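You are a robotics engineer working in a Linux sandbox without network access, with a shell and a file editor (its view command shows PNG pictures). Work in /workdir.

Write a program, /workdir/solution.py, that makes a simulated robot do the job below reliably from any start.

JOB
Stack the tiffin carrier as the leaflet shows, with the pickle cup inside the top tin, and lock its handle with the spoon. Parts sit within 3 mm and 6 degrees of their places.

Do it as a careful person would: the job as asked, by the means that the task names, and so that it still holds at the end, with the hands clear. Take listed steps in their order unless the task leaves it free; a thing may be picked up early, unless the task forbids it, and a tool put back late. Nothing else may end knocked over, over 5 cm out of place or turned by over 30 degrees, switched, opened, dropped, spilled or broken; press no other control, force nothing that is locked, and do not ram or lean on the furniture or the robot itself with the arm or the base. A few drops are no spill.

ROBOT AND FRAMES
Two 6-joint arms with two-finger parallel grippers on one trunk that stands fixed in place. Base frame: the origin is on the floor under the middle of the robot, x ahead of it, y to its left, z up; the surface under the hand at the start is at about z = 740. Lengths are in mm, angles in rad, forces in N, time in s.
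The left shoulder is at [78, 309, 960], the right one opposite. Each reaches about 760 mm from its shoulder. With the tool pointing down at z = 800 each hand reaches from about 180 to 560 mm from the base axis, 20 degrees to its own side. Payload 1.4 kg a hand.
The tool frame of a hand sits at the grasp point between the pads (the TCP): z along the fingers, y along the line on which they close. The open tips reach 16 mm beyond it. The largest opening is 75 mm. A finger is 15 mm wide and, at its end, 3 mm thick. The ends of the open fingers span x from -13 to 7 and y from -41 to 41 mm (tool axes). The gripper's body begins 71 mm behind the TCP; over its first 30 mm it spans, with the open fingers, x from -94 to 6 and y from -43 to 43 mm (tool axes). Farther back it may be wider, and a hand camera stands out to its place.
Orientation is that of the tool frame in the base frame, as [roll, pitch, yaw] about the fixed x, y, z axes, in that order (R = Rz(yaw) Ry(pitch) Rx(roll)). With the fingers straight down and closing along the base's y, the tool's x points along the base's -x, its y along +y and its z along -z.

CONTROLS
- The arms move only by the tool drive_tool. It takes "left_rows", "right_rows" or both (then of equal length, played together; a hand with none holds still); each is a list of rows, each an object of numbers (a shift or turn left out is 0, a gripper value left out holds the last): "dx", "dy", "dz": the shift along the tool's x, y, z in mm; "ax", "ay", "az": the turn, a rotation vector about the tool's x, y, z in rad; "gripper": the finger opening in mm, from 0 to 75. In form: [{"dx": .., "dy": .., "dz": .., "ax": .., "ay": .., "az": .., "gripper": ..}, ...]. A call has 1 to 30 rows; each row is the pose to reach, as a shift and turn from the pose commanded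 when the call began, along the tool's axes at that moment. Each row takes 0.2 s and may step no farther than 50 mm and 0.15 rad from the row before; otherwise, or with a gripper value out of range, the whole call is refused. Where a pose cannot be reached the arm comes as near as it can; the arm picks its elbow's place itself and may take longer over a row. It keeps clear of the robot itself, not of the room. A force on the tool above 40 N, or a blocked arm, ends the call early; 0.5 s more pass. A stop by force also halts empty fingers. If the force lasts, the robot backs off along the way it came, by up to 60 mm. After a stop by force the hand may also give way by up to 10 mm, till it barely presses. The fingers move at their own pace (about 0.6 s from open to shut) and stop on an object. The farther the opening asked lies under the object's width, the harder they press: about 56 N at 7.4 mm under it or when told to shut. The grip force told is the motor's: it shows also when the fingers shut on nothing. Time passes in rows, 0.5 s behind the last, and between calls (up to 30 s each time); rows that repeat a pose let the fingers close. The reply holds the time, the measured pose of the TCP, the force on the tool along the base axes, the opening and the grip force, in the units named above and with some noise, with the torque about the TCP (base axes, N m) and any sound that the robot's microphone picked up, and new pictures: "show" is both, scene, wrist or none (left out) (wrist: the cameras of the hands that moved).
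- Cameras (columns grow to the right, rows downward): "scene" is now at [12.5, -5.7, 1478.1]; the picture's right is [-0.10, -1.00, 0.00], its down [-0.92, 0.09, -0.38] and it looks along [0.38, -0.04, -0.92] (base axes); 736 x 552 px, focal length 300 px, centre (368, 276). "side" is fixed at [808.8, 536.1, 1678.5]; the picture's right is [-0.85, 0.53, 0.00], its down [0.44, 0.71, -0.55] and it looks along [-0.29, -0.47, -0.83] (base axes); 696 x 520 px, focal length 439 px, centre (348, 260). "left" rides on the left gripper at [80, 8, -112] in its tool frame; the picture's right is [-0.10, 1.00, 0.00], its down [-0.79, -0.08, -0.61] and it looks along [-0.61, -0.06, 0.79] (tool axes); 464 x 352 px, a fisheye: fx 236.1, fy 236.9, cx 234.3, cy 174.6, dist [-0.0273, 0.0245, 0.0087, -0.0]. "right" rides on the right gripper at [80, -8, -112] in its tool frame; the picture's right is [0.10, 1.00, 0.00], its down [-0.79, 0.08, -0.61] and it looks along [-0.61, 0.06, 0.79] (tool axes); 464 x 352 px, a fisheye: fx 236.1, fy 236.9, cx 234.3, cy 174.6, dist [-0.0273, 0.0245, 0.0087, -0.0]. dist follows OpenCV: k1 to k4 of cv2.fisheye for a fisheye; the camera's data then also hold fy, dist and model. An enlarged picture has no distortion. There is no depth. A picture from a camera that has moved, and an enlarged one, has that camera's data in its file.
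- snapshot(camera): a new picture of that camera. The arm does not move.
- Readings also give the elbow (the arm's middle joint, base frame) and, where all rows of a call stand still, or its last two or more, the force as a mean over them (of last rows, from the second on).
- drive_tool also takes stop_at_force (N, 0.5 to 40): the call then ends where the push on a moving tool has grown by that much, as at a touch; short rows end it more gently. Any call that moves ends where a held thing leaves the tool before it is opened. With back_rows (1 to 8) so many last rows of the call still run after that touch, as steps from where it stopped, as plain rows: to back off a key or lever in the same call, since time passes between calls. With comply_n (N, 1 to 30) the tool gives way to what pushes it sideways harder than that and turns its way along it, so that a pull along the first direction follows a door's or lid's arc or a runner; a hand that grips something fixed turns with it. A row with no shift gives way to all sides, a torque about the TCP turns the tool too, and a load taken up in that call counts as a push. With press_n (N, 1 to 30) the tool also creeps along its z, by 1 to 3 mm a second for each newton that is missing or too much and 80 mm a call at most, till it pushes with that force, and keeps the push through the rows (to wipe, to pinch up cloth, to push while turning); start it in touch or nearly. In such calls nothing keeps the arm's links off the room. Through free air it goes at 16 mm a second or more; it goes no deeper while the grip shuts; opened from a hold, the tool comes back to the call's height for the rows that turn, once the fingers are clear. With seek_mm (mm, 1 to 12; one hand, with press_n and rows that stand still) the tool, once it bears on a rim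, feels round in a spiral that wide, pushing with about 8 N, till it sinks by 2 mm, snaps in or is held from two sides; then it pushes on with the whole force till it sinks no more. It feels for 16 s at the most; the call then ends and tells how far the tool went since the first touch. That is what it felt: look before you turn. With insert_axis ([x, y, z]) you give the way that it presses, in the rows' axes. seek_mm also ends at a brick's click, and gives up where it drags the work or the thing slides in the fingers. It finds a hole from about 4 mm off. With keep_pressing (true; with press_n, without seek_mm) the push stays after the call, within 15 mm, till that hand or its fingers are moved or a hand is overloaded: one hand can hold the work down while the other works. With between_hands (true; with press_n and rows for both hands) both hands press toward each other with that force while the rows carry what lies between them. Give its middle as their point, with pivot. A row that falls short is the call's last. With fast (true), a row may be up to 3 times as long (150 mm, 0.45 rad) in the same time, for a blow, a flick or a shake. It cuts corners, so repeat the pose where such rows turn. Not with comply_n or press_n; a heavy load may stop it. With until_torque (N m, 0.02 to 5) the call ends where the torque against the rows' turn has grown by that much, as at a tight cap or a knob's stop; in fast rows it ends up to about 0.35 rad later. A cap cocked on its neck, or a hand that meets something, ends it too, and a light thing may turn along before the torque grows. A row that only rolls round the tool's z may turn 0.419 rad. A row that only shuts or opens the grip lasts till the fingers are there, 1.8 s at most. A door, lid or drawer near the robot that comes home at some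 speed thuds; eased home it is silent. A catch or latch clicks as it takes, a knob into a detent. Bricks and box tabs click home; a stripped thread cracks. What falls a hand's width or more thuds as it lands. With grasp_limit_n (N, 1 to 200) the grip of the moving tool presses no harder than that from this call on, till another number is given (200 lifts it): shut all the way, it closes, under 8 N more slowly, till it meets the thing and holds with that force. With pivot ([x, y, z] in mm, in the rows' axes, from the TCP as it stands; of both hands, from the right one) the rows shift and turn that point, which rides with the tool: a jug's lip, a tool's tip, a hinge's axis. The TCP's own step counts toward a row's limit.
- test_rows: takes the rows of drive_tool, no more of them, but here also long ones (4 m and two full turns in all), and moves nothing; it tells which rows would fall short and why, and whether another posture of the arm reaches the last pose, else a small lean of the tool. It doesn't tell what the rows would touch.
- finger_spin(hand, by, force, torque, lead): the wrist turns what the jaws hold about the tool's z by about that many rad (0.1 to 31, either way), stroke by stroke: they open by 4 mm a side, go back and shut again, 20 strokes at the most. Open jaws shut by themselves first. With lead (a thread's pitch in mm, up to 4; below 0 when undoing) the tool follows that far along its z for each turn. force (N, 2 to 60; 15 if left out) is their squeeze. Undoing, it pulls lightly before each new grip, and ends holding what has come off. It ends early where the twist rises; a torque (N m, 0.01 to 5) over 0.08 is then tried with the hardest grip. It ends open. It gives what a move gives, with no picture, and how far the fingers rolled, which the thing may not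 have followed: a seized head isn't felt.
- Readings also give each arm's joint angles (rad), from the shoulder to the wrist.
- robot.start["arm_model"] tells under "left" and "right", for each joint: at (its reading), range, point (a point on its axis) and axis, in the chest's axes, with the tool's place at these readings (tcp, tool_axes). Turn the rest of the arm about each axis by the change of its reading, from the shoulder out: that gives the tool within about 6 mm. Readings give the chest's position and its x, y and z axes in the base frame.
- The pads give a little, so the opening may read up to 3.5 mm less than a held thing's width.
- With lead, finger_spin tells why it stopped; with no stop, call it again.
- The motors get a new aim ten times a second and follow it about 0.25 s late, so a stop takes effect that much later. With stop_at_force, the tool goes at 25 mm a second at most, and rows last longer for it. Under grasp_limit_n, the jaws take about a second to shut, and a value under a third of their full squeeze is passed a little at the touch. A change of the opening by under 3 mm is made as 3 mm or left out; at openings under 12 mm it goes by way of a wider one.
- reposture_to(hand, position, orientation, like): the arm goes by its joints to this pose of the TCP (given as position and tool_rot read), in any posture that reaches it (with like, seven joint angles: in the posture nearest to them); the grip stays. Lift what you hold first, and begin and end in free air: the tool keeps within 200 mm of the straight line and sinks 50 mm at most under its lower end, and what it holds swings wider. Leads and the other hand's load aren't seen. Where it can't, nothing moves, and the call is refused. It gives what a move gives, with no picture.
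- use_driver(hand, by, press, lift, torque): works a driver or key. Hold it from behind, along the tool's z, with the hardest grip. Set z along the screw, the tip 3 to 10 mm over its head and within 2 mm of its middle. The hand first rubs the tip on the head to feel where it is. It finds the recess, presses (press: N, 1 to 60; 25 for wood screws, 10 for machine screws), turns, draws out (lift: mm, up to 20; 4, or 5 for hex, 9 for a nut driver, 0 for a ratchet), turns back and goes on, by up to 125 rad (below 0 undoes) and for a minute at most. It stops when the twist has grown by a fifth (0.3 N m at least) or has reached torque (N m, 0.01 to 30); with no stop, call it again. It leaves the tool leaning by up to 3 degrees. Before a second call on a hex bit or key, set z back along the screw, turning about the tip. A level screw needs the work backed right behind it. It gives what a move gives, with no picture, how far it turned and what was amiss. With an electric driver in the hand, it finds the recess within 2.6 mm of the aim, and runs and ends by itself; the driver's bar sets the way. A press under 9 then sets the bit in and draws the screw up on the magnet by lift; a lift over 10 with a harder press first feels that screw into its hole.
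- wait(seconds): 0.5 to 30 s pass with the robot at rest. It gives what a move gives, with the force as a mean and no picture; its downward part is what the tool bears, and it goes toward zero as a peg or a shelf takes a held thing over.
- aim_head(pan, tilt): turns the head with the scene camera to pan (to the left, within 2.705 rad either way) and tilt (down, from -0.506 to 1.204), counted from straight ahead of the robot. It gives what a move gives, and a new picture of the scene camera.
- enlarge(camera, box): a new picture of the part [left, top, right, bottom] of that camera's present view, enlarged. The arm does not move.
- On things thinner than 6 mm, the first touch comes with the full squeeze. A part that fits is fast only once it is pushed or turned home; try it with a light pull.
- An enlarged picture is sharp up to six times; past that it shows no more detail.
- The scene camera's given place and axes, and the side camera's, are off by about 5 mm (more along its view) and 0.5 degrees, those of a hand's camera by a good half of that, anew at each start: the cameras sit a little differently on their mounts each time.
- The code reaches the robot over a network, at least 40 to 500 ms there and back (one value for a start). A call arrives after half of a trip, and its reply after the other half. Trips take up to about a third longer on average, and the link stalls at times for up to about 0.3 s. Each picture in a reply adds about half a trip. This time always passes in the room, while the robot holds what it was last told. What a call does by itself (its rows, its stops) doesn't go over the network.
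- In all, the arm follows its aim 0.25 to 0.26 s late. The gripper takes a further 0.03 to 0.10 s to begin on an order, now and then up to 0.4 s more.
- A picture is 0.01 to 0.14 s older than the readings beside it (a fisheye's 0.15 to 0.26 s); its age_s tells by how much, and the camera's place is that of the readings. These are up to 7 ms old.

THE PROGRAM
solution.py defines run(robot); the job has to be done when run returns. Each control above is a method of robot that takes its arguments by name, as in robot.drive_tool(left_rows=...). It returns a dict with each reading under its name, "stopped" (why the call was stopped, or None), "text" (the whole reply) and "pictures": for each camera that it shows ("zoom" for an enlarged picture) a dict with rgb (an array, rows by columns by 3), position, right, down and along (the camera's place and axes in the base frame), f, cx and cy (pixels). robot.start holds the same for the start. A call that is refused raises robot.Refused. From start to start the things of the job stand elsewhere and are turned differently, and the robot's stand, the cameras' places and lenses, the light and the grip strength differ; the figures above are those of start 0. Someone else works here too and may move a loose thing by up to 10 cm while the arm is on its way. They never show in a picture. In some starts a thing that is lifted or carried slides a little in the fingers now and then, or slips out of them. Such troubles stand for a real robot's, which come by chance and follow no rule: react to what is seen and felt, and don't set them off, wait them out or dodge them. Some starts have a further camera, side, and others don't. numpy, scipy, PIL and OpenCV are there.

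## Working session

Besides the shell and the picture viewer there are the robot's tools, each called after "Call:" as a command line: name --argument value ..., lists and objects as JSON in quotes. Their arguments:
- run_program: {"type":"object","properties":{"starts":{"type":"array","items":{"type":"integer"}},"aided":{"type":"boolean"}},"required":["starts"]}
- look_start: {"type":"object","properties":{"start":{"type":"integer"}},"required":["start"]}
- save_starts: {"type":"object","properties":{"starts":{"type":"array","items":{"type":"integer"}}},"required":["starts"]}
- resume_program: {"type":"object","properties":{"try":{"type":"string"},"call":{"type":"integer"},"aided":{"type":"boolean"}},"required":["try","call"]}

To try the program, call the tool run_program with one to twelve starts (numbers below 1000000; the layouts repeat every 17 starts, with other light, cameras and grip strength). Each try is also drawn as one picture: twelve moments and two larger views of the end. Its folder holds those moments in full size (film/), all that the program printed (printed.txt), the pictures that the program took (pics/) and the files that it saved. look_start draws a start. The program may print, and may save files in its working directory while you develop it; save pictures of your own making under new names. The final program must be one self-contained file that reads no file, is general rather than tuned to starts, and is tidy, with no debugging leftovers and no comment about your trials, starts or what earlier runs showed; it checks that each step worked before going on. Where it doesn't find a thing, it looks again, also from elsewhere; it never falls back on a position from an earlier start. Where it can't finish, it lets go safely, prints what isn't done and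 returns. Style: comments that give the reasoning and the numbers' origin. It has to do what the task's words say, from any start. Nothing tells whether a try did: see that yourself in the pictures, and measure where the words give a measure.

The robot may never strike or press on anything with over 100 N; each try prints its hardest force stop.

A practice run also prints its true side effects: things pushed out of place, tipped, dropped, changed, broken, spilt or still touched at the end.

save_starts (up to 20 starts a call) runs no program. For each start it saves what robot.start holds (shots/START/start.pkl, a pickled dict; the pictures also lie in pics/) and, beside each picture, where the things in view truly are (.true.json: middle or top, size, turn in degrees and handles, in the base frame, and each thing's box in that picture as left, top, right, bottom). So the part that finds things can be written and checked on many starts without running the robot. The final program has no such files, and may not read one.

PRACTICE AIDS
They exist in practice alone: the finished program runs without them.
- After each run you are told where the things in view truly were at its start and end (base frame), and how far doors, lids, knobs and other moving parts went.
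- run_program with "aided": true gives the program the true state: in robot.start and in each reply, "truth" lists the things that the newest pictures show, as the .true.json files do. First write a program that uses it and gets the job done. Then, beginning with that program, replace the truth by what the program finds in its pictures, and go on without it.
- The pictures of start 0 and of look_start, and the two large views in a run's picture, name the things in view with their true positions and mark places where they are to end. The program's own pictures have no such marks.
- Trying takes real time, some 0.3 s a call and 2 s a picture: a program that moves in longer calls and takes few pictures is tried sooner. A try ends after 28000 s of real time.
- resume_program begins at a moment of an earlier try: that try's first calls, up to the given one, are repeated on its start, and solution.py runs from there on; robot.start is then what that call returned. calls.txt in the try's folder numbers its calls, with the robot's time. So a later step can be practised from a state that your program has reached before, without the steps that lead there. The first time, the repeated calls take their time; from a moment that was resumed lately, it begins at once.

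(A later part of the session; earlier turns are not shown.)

Call:
run_program --starts '[12,0,3,10]' --aided true

```text
start 12: the program ran to its end; ended at 1009 s after 575 calls; force stops 0; side effects: none; picture: runs/015_start12/film.png
truly, at the start (base frame, mm): tiffin frame middle [429.0, 139.0, 829.0], turned -138.0 degrees; tiffin tin middle [440.0, 395.0, 764.0], turned -100.0 degrees; tin lid middle [276.0, 513.0, 750.0], turned -131.0 degrees; tiffin tin middle [621.0, 35.0, 764.0], turned -163.0 degrees; tin lid middle [283.0, -151.0, 750.0], turned -150.0 degrees; tiffin tin middle [457.0, 602.0, 764.0], turned -140.0 degrees; tin lid middle [529.0, -197.0, 750.0], turned -171.0 degrees; pickle cup middle [263.0, 370.0, 752.0], turned -13.0 degrees; carrying handle middle [281.0, 167.0, 763.0], turned -87.0 degrees; locking spoon middle [202.0, 190.0, 761.0], turned -98.0 degrees; spoon rest middle [203.0, 195.0, 752.0], turned -98.0 degrees
truly, at the end (base frame, mm): tiffin frame middle [390.0, 14.0, 829.0], turned -99.0 degrees; tiffin tin middle [391.0, 14.0, 769.0], turned 81.0 degrees; tin lid middle [391.0, 14.0, 788.0], turned 109.0 degrees; tiffin tin middle [621.0, 35.0, 764.0], turned -163.0 degrees; tin lid middle [283.0, -151.0, 750.0], turned -150.0 degrees; tiffin tin middle [457.0, 602.0, 764.0], turned -140.0 degrees; tin lid middle [529.0, -197.0, 750.0], turned -171.0 degrees; pickle cup middle [263.0, 370.0, 752.0], turned -13.0 degrees; carrying handle middle [281.0, 167.0, 763.0], turned -87.0 degrees; locking spoon middle [202.0, 190.0, 761.0], turned -98.0 degrees; spoon rest middle [203.0, 195.0, 752.0], turned -98.0 degrees
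 tilt 0.4 yaw 90 d [0.1 1.1 0.3] r [ 0.1  0.2 -0. ] F [0 0 0]
  530 watch       lid    sh 0.83/0.29 at [399.2   9.3 846. ] tilt 0.4 yaw 92 d [ 0.7 -0.1 -1.7] r [ 0.3 -0.5  0. ] F [-4  4 -2]
  534 watch       lid    sh 0.89/0.31 at [398.5  10.3 795.6] tilt 0.5 yaw 92 d [-0.3  0.1  1.5] r [ 0.3 -0.1 -0. ] F [ 0  1 -1]
  536 watch       lid    sh 0.81/0.30 at [400.5   8.1 796.3] tilt 0.6 yaw 94 d [-0.1 -0.7 -0. ] r [ 0.2 -0.5 -0. ] F [-4  3  0]
  538 watch       lid    sh 0.84/0.32 at [401.8   8.  795. ] tilt 0.2 yaw 96 d [-0.2  0.5 -0.1] r [-0.1  0.3 -0. ] F [ 1 -1  0]
  540 watch       lid    sh 0.79/0.31 at [402.8   7.9 795.4] tilt 0.3 yaw 98 d [-0.1 -0.2 -0.1] r [-0.1  0.2 -0. ] F [-1  1 -2]
  545 watch       lid    sh 0.70/0.30 at [409.2   6.1 784.4] tilt 4.0 yaw 101 d [ 3.  -0.4 -0.4] r [-1.7 -3.2 -0. ] F [ 1 -2  2]
  550 watch       lid    sh 0.84/0.33 at [412.4   2.7 783.9] tilt 7.0 yaw 103 d [ 1.9 -1.7  0.7] r [-2.7 -5.8  0. ] F [ 1 -1  2]
  555 watch       lid    sh 0.86/0.40 at [411.8   3.8 780.8] tilt 4.6 yaw 104 d [ 1.8  2.1 -2.3] r [ 5.1 -0.4  0. ] F [ 4 -3  5]
  560 watch       lid    sh 0.79/0.33 at [410.8   3.7 780.3] tilt 8.9 yaw 107 d [ 0.3 -1.3  2.6] r [-2.6 -8.6 -0. ] F [-2  0  2]
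Trying again: the lid doesn't line up with its place
   grip 564 36 -> 36.3 shift [ 0.1  0.7 -0.2] skew [-0.1 -2.6  0. ] sag [ 0.5  4.   5.8  0.6 -5.6  2.4] F [-1.1  1.5  6. ]
  568 examine     frame  sh 0.68/0.45 at [394.9  16.8 739.8] tilt 0.0 yaw 80 d [-14.6  13.6   0. ] r [  0.    0.  -26.8] F [1 0 0]
  569 examine     frame  sh 0.10/0.10 at [615.3  42.6 740. ] tilt 0.0 yaw 55 d [-8.7  4.6 -0. ] r [-0. -0. 55.] F [1 0 0]
  570 examine     frame  sh 0.11/0.11 at [461.6 598.4 740. ] tilt 0.0 yaw -64 d [ 2.6 -3.6 -0. ] r [  0.    0.  -63.9] F [1 0 0]
  571 examine     frame  sh 0.16/0.16 at [ 733.6 -402.4  740. ] tilt 0.0 yaw 73 d [ 16.6 -14.4   0. ] r [ 0.  -0.  73.1] F [1 0 0]
  572 examine     frame  sh 0.13/0.13 at [ 693.1 -331.2  740. ] tilt 0.0 yaw -57 d [ -2.9 -15.2  -0. ] r [ -0.  -0. -57.] F [1 0 0]
  573 examine     frame  sh 0.21/0.21 at [ 538.7 -200.   740. ] tilt 0.0 yaw -72 d [ 25.7 -16.    0. ] r [  0.   -0.  -72.4] F [1 0 0]
  574 examine     frame  sh 0.18/0.18 at [ 289.2 -153.4  740. ] tilt 0.0 yaw -68 d [ 13.2 -11.4  -0. ] r [ -0.    0.  -67.6] F [1 0 0]
  575 examine     frame  sh 0.46/0.46 at [423.1  16.8 740. ] tilt 0.0 yaw -78 d [21.1 -0.2  0. ] r [  0.   -0.  -77.8] F [1 0 0]
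Not done: the frame isn't in view
END calls 575 t=1003 cpu 44

start 0: the program ran to its end; ended at 108 s after 173 calls; force stops 0; side effects: none; picture: runs/015_start0/film.png
truly, at the start (base frame, mm): tiffin frame middle [605.0, 5.0, 829.0], turned -32.0 degrees; tiffin tin middle [590.0, 187.0, 764.0], turned -99.0 degrees; tin lid middle [439.0, 205.0, 750.0], turned -80.0 degrees; tiffin tin middle [725.0, -180.0, 764.0], turned -38.0 degrees; tin lid middle [436.0, -238.0, 750.0], turned -95.0 degrees; tiffin tin middle [599.0, 427.0, 764.0], turned 172.0 degrees; tin lid middle [520.0, -423.0, 750.0], turned 80.0 degrees; pickle cup middle [429.0, 440.0, 752.0], turned -163.0 degrees; carrying handle middle [434.0, -26.0, 763.0], turned -111.0 degrees; locking spoon middle [313.0, 73.0, 761.0], turned -101.0 degrees; spoon rest middle [315.0, 78.0, 752.0], turned -101.0 degrees
truly, at the end (base frame, mm): tiffin frame middle [605.0, 5.0, 829.0], turned -32.0 degrees; tiffin tin middle [590.0, 187.0, 764.0], turned -99.0 degrees; tin lid middle [439.0, 205.0, 750.0], turned -80.0 degrees; tiffin tin middle [725.0, -180.0, 764.0], turned -38.0 degrees; tin lid middle [436.0, -238.0, 750.0], turned -95.0 degrees; tiffin tin middle [599.0, 427.0, 764.0], turned 172.0 degrees; tin lid middle [520.0, -423.0, 750.0], turned 80.0 degrees; pickle cup middle [429.0, 440.0, 752.0], turned -163.0 degrees; carrying handle middle [367.0, 344.0, 763.0], turned -90.0 degrees; locking spoon middle [313.0, 73.0, 761.0], turned -101.0 degrees
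h 0.97/0.97 at [378.5 349.7 740. ] tilt 0.0 yaw 90 d [ 0.5 -0.3  0. ] r [-0.   0.   0.1] F [-1 -2 -2]
  155 examine     cup    sh 1.00/1.00 at [440.4 445.  740. ] tilt 0.0 yaw 0 d [-0.6 -1.   0. ] r [ 0. -0.  0.] F [-1 -2 -2]
  156 examine     spoon  sh 0.61/0.61 at [324.8  77.1 760. ] tilt 0.0 yaw -101 d [0.8 0.1 0. ] r [-0.  -0.  -1.2] F [-1 -2 -2]
  157 examine     spoon  sh 0.25/0.25 at [299.8 -78.2 760. ] tilt 0.0 yaw 81 d [-0.2  0.8 -0. ] r [-0. -0. -1.] F [-1 -2 -2]
  158 examine     spoon  sh 0.33/0.33 at [ 400.8 -656.6  760. ] tilt 0.0 yaw 180 d [-4.2  4.4  0. ] r [-0.  -0.  -2.8] F [-1 -2 -2]
  159 examine     spoon  sh 0.31/0.31 at [373.7 705.6 760. ] tilt 0.0 yaw -180 d [-10.3  -7.4  -0. ] r [-0.  -0.   2.9] F [-1 -2 -2]
Trying again: no way to move the frame into reach
  161 examine     frame  sh 0.77/0.77 at [618.5  10.3 739.6] tilt 0.0 yaw -32 d [ 0.  0. -0.] r [ 0. -0.  0.] F [-1 -2 -2]
  162 examine     lid    sh 1.00/1.00 at [ 448.1 -233.5  740. ] tilt 0.0 yaw 0 d [-1.9  1.5  0. ] r [ 0. -0.  0.] F [-1 -2 -2]
  163 examine     lid    sh 1.00/1.00 at [450.8 210.4 740. ] tilt 0.0 yaw 0 d [-2.2 -1.6  0. ] r [ 0. -0.  0.] F [-1 -2 -2]
  164 examine     lid    sh 0.99/0.99 at [ 531.9 -419.2  740. ] tilt 0.0 yaw -0 d [-2.1  1.8  0. ] r [ 0. -0. -0.] F [-1 -2 -2]
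  165 examine     tin    sh 0.89/0.89 at [601.2 191.7 740. ] tilt 0.0 yaw 81 d [1.2 0.7 0. ] r [-0.  -0.  80.8] F [-1 -2 -2]
  166 examine     tin    sh 0.87/0.87 at [ 736.6 -175.7  740.1] tilt 0.0 yaw -37 d [-1.4 -0.7  0.1] r [  0.   -0.  -37.3] F [-1 -2 -2]
  167 examine     tin    sh 0.86/0.86 at [609.8 432.4 740.1] tilt 0.0 yaw -7 d [-2.2 -1.6  0.1] r [ 0.  -0.  -7.3] F [-1 -2 -2]
  168 examine     handle sh 0.97/0.97 at [378.5 349.7 740. ] tilt 0.0 yaw 90 d [ 0.5 -0.3  0. ] r [-0.  -0.   0.1] F [-1 -2 -2]
  169 examine     cup    sh 1.00/1.00 at [440.4 445.  740. ] tilt 0.0 yaw 0 d [-0.6 -1.   0. ] r [ 0. -0.  0.] F [-1 -2 -2]
  170 examine     spoon  sh 0.59/0.59 at [324.8  77.1 760. ] tilt 0.0 yaw -101 d [0.8 0.1 0. ] r [-0.  -0.  -1.2] F [-1 -2 -2]
  171 examine     spoon  sh 0.25/0.25 at [298.8 -79.4 760. ] tilt 0.0 yaw 82 d [-1.2 -0.4 -0. ] r [-0. -0. -0.] F [-1 -2 -2]
  172 examine     spoon  sh 0.33/0.33 at [ 400.7 -656.6  760. ] tilt 0.0 yaw 180 d [-4.3  4.4 -0. ] r [-0.  -0.  -2.8] F [-1 -2 -2]
  173 examine     spoon  sh 0.31/0.31 at [373.5 705.6 760. ] tilt 0.0 yaw -180 d [-10.5  -7.4   0. ] r [0.  0.  2.9] F [-1 -2 -2]
Not done: too many tries
END calls 173 t=54 cpu 38

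start 3: the program ran to its end; ended at 427 s after 237 calls; force stops 1, the hardest at 42 N; side effects: none; picture: runs/015_start3/film.png
truly, at the start (base frame, mm): tiffin frame middle [517.0, 80.0, 829.0], turned 7.0 degrees; tiffin tin middle [523.0, 293.0, 764.0], turned -115.0 degrees; tin lid middle [345.0, 227.0, 750.0], turned 165.0 degrees; tiffin tin middle [655.0, -92.0, 764.0], turned 170.0 degrees; tin lid middle [423.0, -92.0, 750.0], turned 45.0 degrees; tiffin tin middle [466.0, 494.0, 764.0], turned 69.0 degrees; tin lid middle [422.0, -283.0, 750.0], turned 75.0 degrees; pickle cup middle [293.0, 452.0, 752.0], turned -162.0 degrees; carrying handle middle [335.0, 70.0, 763.0], turned -90.0 degrees; locking spoon middle [244.0, 38.0, 761.0], turned -95.0 degrees; spoon rest middle [245.0, 43.0, 752.0], turned -95.0 degrees
truly, at the end (base frame, mm): tiffin frame middle [378.0, 41.0, 829.0], turned 93.0 degrees; tiffin tin middle [523.0, 293.0, 764.0], turned -115.0 degrees; tin lid middle [345.0, 227.0, 750.0], turned 165.0 degrees; tiffin tin middle [655.0, -92.0, 764.0], turned 170.0 degrees; tin lid middle [425.0, -112.0, 750.0], turned 11.0 degrees; tiffin tin middle [379.0, 41.0, 769.0], turned -88.0 degrees; tin lid middle [422.0, -283.0, 750.0], turned 75.0 degrees; pickle cup middle [293.0, 452.0, 752.0], turned -162.0 degrees; carrying handle middle [302.0, -390.0, 763.0], turned -91.0 degrees; locking spoon middle [244.0, 38.0, 761.0], turned -95.0 degrees
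] r [-0.2  0.  -0.3] F [ 2 -2  1]
  208 watch       tin    sh 0.97/0.86 at [378.2  39.  924.1] tilt 0.1 yaw -86 d [0.7 0.3 0.4] r [-0.  -0.1 -0. ] F [-4  3 -4]
  211 watch       tin    sh 0.97/0.86 at [379.9  38.1 922.5] tilt 0.1 yaw -86 d [-0.2 -0.4 -0.4] r [-0.  -0.1  0.2] F [-2  1 -2]
  213 watch       tin    sh 0.97/0.86 at [379.2  39.2 900.2] tilt 0.3 yaw -86 d [-0.2  0.2  0.2] r [-0.   0.2 -0. ] F [ 2 -1  0]
  215 watch       tin    sh 0.98/0.86 at [378.9  39.5 867.6] tilt 0.2 yaw -86 d [0.  0.5 0. ] r [-0.1  0.1 -0.1] F [0 1 0]
  217 watch       tin    sh 0.92/0.80 at [379.7  39.2 825.3] tilt 0.2 yaw -86 d [0.6 0.7 0.3] r [ 0.1 -0.1  0.2] F [0 1 0]
  219 watch       tin    sh 0.90/0.78 at [380.7  39.2 779.4] tilt 0.1 yaw -86 d [ 0.6  0.6 -0.7] r [0.2 0.1 0. ] F [-1  0  2]
  221 watch       tin    sh 0.86/0.74 at [379.7  40.4 753.6] tilt 0.3 yaw -87 d [0.5 0.3 0.2] r [0.1 0.  0.1] F [-1  1  0]
   grip 223 22 -> 22.4 shift [ 4.4  8.6 -6.3] skew [4.9 1.8 1.2] sag [ 6.5 -2.1 -7.9  1.2  0.9  1.5] F [-1.9  0.1  2.2]
  227 examine     frame  sh 0.64/0.64 at [381.1  39.4 740.1] tilt 0.0 yaw 94 d [ 0.2 -0.  -0. ] r [ 0.  -0.   1.5] F [2 2 0]
  228 examine     frame  sh 0.21/0.21 at [554. 306. 740.] tilt 0.0 yaw 23 d [-1. -2. -0.] r [ 0.   0.  23.1] F [2 2 0]
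  229 examine     frame  sh 0.24/0.24 at [694.7 -97.4 740. ] tilt 0.0 yaw -66 d [-1.3  2.6 -0. ] r [ -0.    0.  -66.2] F [2 2 0]
  230 examine     frame  sh 0.32/0.32 at [403.4  42.6 740. ] tilt 0.0 yaw 76 d [-1.6  4.6 -0. ] r [ 0.  -0.  75.9] F [2 2 0]
  231 examine     frame  sh 0.17/0.17 at [ 789.3 -526.4  740. ] tilt 0.0 yaw -3 d [-17.7 -12.4   0. ] r [ 0.  -0.  -2.9] F [2 2 0]
  232 examine     frame  sh 0.12/0.12 at [ 784.9 -451.8  740. ] tilt 0.0 yaw -67 d [-13.1 -18.8  -0. ] r [ -0.    0.  -67.5] F [2 2 0]
  233 examine     frame  sh 0.09/0.09 at [543.2 312.  740. ] tilt 0.0 yaw 22 d [21.2 22.   0. ] r [ 0.  -0.  21.6] F [2 2 0]
  234 examine     frame  sh 0.13/0.13 at [647.5 -89.9 740. ] tilt 0.0 yaw 45 d [-6.5  1.1  0. ] r [-0.   0.  44.7] F [2 2 0]
  235 examine     frame  sh 0.23/0.23 at [406.8  44.4 740. ] tilt 0.0 yaw -48 d [22.8  9.4  0. ] r [ -0.   -0.  -47.8] F [2 2 0]
  236 examine     frame  sh 0.17/0.17 at [ 742.8 -488.9  740. ] tilt 0.0 yaw -74 d [-19.2  -4.9  -0. ] r [  0.   -0.  -74.3] F [2 2 0]
  237 examine     frame  sh 0.11/0.11 at [ 779.3 -409.6  740. ] tilt 0.0 yaw 15 d [26.3 -0.6  0. ] r [ 0.   0.  15.2] F [2 2 0]
Not done: the frame isn't in view
END calls 237 t=419 cpu 32

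start 10: the program ran to its end; ended at 647 s after 484 calls; force stops 0; side effects: none; picture: runs/015_start10/film.png
truly, at the start (base frame, mm): tiffin frame middle [404.0, 7.0, 829.0], turned -95.0 degrees; tiffin tin middle [520.0, 186.0, 764.0], turned -118.0 degrees; tin lid middle [312.0, 173.0, 750.0], turned -92.0 degrees; tiffin tin middle [586.0, -75.0, 764.0], turned 104.0 degrees; tin lid middle [340.0, -147.0, 750.0], turned -79.0 degrees; tiffin tin middle [366.0, 466.0, 764.0], turned -42.0 degrees; tin lid middle [364.0, -316.0, 750.0], turned 48.0 degrees; pickle cup middle [316.0, 278.0, 752.0], turned -176.0 degrees; carrying handle middle [285.0, 20.0, 763.0], turned -90.0 degrees; locking spoon middle [194.0, -52.0, 761.0], turned -75.0 degrees; spoon rest middle [193.0, -47.0, 752.0], turned -75.0 degrees
truly, at the end (base frame, mm): tiffin frame middle [336.0, 13.0, 829.0], turned -96.0 degrees; tiffin tin middle [520.0, 186.0, 764.0], turned -118.0 degrees; tin lid middle [338.0, 13.0, 796.0], turned -10.0 degrees; tiffin tin middle [586.0, -75.0, 764.0], turned 104.0 degrees; tin lid middle [340.0, -147.0, 750.0], turned -79.0 degrees; tiffin tin middle [334.0, 14.0, 777.0], turned -96.0 degrees; tin lid middle [364.0, -316.0, 750.0], turned 48.0 degrees; pickle cup middle [316.0, 278.0, 752.0], turned -176.0 degrees; carrying handle middle [252.0, 55.0, 763.0], turned -107.0 degrees; locking spoon middle [194.0, -52.0, 761.0], turned -75.0 degrees
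0.77/0.27 at [358.4   0.8 916.2] tilt 1.1 yaw 84 d [ 1.8 -0.9 -3.7] r [-1.1 -0.4  0. ] F [ 2 -2 -2]
  448 watch       lid    sh 0.83/0.30 at [358.4   5.6 922.7] tilt 0.7 yaw 84 d [0.3 0.4 1.5] r [-0.2  0.6  0. ] F [-2  2 -3]
  453 watch       lid    sh 0.97/0.33 at [361.5   5.5 913.9] tilt 2.8 yaw 84 d [2.2 0.7 0.7] r [ 2.7 -0.3  0.1] F [-4  4  9]
  458 watch       lid    sh 0.98/0.35 at [362.4   5.4 913.5] tilt 3.1 yaw 84 d [-1.2  1.3  1.3] r [3.7 4.5 0.1] F [-3  0 19]
  463 watch       lid    sh 0.93/0.34 at [364.3   4.4 912.6] tilt 2.4 yaw 84 d [0.4 0.9 0.3] r [3.6 3.8 0.1] F [-6  2 25]
  468 watch       lid    sh 0.87/0.31 at [365.5   3.2 921.5] tilt 10.3 yaw 85 d [-1.   1.6 13.9] r [ 8.9 -4.6  0.5] F [-6  4 28]
Trying again: the lid doesn't line up with its place
   !! 471 stopped in row 7 (left hand): the force on the tool changed by as much as was asked; the commanded pose now lies on the row's line, as far along as the tool got [] time: 634.2 left_position: [333.9, -0.4, 811.3] left_tool_rot: [-2.951, 0.347, 3.096] left_wrist_force: [0.0, -0.6, 1.8] left_ft_torque: [0.12, 0.08, 0.01] left_opening: 19.3 left_grasp_force: 59.5 le
   grip 472 36 -> 36.2 shift [2.6 3.4 5.2] skew [7.2 2.1 0.9] sag [  3.3  52.3  42.2 -11.  -41.8  18.7] F [0.1 0.  1.6]
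  476 examine     frame  sh 0.70/0.46 at [343.2  19.6 739.8] tilt 0.0 yaw 85 d [-14.9  14.6  -0. ] r [ 0.  -0.   0.5] F [2 3 1]
  477 examine     frame  sh 0.27/0.27 at [557.2 202.6 740. ] tilt 0.0 yaw -41 d [29.2 11.6 -0. ] r [  0.    0.  -40.5] F [2 3 1]
  478 examine     frame  sh 0.20/0.20 at [585.6 -72.2 740. ] tilt 0.0 yaw 42 d [-5.4 -2.2 -0. ] r [ 0.  -0.  41.6] F [2 3 1]
  479 examine     frame  sh 0.17/0.17 at [ 729.1 -512.4  740. ] tilt 0.0 yaw -50 d [21.1 10.6 -0. ] r [ -0.    0.  -49.7] F [2 3 1]
  480 examine     frame  sh 0.28/0.10 at [ 103.2 -452.3  740. ] tilt 0.0 yaw -59 d [13.2  4.7 -0. ] r [  0.   -0.  -58.8] F [2 3 1]
  481 examine     frame  sh 0.05/0.05 at [ 317.4 -663.6  740. ] tilt 0.0 yaw -1 d [ 2.4 -5.6 -0. ] r [-0.   0.  -0.8] F [2 3 1]
  482 examine     frame  sh 0.21/0.21 at [ 369.1 -316.6  740. ] tilt 0.0 yaw 90 d [ 18.1 -18.6  -0. ] r [ 0.  -0.  90.3] F [2 3 1]
  483 examine     frame  sh 0.17/0.17 at [ 349.4 -147.6  740. ] tilt 0.0 yaw -55 d [ 19.4 -11.6  -0. ] r [  0.    0.  -54.8] F [2 3 1]
  484 examine     frame  sh 0.25/0.25 at [376.5  20.  740. ] tilt 0.0 yaw 80 d [22.5  0.   0. ] r [ 0.   0.  79.6] F [2 3 1]
Not done: the frame isn't in view
END calls 484 t=643 cpu 62
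```

```bash
cd /workdir && ls -la . src tools dev runs | head -120 && wc -l src/* dev/* tools/*
```

```text
.:
total 136
drwxr-xr-x 11 agent agent  4096 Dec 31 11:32 .
drwxr-xr-x 22 root  root   4096 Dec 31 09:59 ..
-rw-r--r--  1 agent agent    40 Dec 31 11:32 .gitignore
drwxr-xr-x  2 agent agent  4096 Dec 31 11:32 dev
drwxr-xr-x  2 agent agent  4096 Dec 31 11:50 exp
-rwxr-xr-x  1 agent agent   251 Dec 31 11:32 mk.sh
drwxr-xr-x  2 agent agent  4096 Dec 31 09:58 pics
drwxr-xr-x 30 agent agent  4096 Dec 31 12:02 runs
drwxr-xr-x 39 agent agent  4096 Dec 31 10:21 shots
-rw-r--r--  1 agent agent 78092 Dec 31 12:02 solution.py
drwxr-xr-x  2 agent agent  4096 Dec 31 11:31 src
drwxr-xr-x  3 agent agent  4096 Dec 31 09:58 start0
drwxr-xr-x  2 agent agent  4096 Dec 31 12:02 tools
drwxr-xr-x  2 agent agent  4096 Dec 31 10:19 view

dev:
total 12
drwxr-xr-x  2 agent agent 4096 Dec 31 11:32 .
drwxr-xr-x 11 agent agent 4096 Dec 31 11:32 ..
-rw-r--r--  1 agent agent 2914 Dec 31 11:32 hooks.py

runs:
total 120
drwxr-xr-x 30 agent agent 4096 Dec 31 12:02 .
drwxr-xr-x 11 agent agent 4096 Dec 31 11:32 ..
drwxr-xr-x  4 agent agent 4096 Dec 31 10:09 002_start0
drwxr-xr-x  4 agent agent 4096 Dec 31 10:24 004_start4
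drwxr-xr-x  4 agent agent 4096 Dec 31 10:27 005_start4
drwxr-xr-x  4 agent agent 4096 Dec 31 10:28 006_start4
drwxr-xr-x  3 agent agent 4096 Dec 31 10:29 007_start4
drwxr-xr-x  4 agent agent 4096 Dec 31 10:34 008_start13
drwxr-xr-x  4 agent agent 4096 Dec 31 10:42 009_start2
drwxr-xr-x  4 agent agent 4096 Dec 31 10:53 010_start0
drwxr-xr-x  4 agent agent 4096 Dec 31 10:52 010_start1
drwxr-xr-x  4 agent agent 4096 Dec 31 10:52 010_start19
drwxr-xr-x  4 agent agent 4096 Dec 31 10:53 010_start20
drwxr-xr-x  4 agent agent 4096 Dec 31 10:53 010_start22
drwxr-xr-x  4 agent agent 4096 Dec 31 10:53 010_start23
drwxr-xr-x  4 agent agent 4096 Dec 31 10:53 010_start26
drwxr-xr-x  4 agent agent 4096 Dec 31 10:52 010_start29
drwxr-xr-x  4 agent agent 4096 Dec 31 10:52 010_start32
drwxr-xr-x  4 agent agent 4096 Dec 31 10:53 010_start8
drwxr-xr-x  4 agent agent 4096 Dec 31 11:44 011_start12
drwxr-xr-x  4 agent agent 4096 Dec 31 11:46 012_start12
drwxr-xr-x  4 agent agent 4096 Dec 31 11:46 012_start20
drwxr-xr-x  4 agent agent 4096 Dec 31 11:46 012_start26
drwxr-xr-x  4 agent agent 4096 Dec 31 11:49 013_start26
drwxr-xr-x  4 agent agent 4096 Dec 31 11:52 014_start20
drwxr-xr-x  4 agent agent 4096 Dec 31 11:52 014_start26
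drwxr-xr-x  4 agent agent 4096 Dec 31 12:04 015_start0
drwxr-xr-x  4 agent agent 4096 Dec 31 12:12 015_start10
drwxr-xr-x  4 agent agent 4096 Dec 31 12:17 015_start12
drwxr-xr-x  4 agent agent 4096 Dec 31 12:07 015_start3

src:
total 92
drwxr-xr-x  2 agent agent  4096 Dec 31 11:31 .
drwxr-xr-x 11 agent agent  4096 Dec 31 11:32 ..
-rw-r--r--  1 agent agent  5299 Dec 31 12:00 10_geom.py
-rw-r--r--  1 agent agent 23184 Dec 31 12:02 20_vision.py
-rw-r--r--  1 agent agent 14981 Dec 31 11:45 30_plan.py
-rw-r--r--  1 agent agent  7951 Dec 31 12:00 40_arm.py
-rw-r--r--  1 agent agent  8769 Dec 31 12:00 50_bench.py
-rw-r--r--  1 agent agent 14994 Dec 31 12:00 60_job.py

tools:
total 104
drwxr-xr-x  2 agent agent  4096 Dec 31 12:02 .
drwxr-xr-x 11 agent agent  4096 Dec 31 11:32 ..
-rw-r--r--  1 agent agent 37254 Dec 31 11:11 cal.pkl
-rw-r--r--  1 agent agent   838 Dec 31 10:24 kin0.py
-rw-r--r--  1 agent agent  3605 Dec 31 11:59 lib.py
-rw-r--r--  1 agent agent  1632 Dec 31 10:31 m1.py
-rw-r--r--  1 agent agent  1204 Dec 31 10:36 m2.py
-rw-r--r--  1 agent agent   969 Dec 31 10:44 m3.py
-rw-r--r--  1 agent agent   989 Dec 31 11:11 mkcal.py
-rw-r--r--  1 agent agent   777 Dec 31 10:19 mont.py
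-rw-r--r--  1 agent agent   646 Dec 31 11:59 show.py
-rw-r--r--  1 agent agent   907 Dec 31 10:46 t_cand.py
-rw-r--r--  1 agent agent   717 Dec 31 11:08 t_fit.py
-rw-r--r--  1 agent agent  1388 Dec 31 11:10 t_fit2.py
-rw-r--r--  1 agent agent  2779 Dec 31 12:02 t_plan.py
-rw-r--r--  1 agent agent  1021 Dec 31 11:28 t_site.py
-rw-r--r--  1 agent agent  2578 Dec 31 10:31 v.py
   151 src/10_geom.py
   470 src/20_vision.py
   307 src/30_plan.py
   166 src/40_arm.py
   173 src/50_bench.py
   327 src/60_job.py
    51 dev/hooks.py
    26 tools/cal.pkl
    19 tools/kin0.py
    67 tools/lib.py
    27 tools/m1.py
    20 tools/m2.py
    14 tools/m3.py
    17 tools/mkcal.py
    15 tools/mont.py
    12 tools/show.py
    12 tools/t_cand.py
    12 tools/t_fit.py
    20 tools/t_fit2.py
    41 tools/t_plan.py
    17 tools/t_site.py
    40 tools/v.py
  2004 total
```

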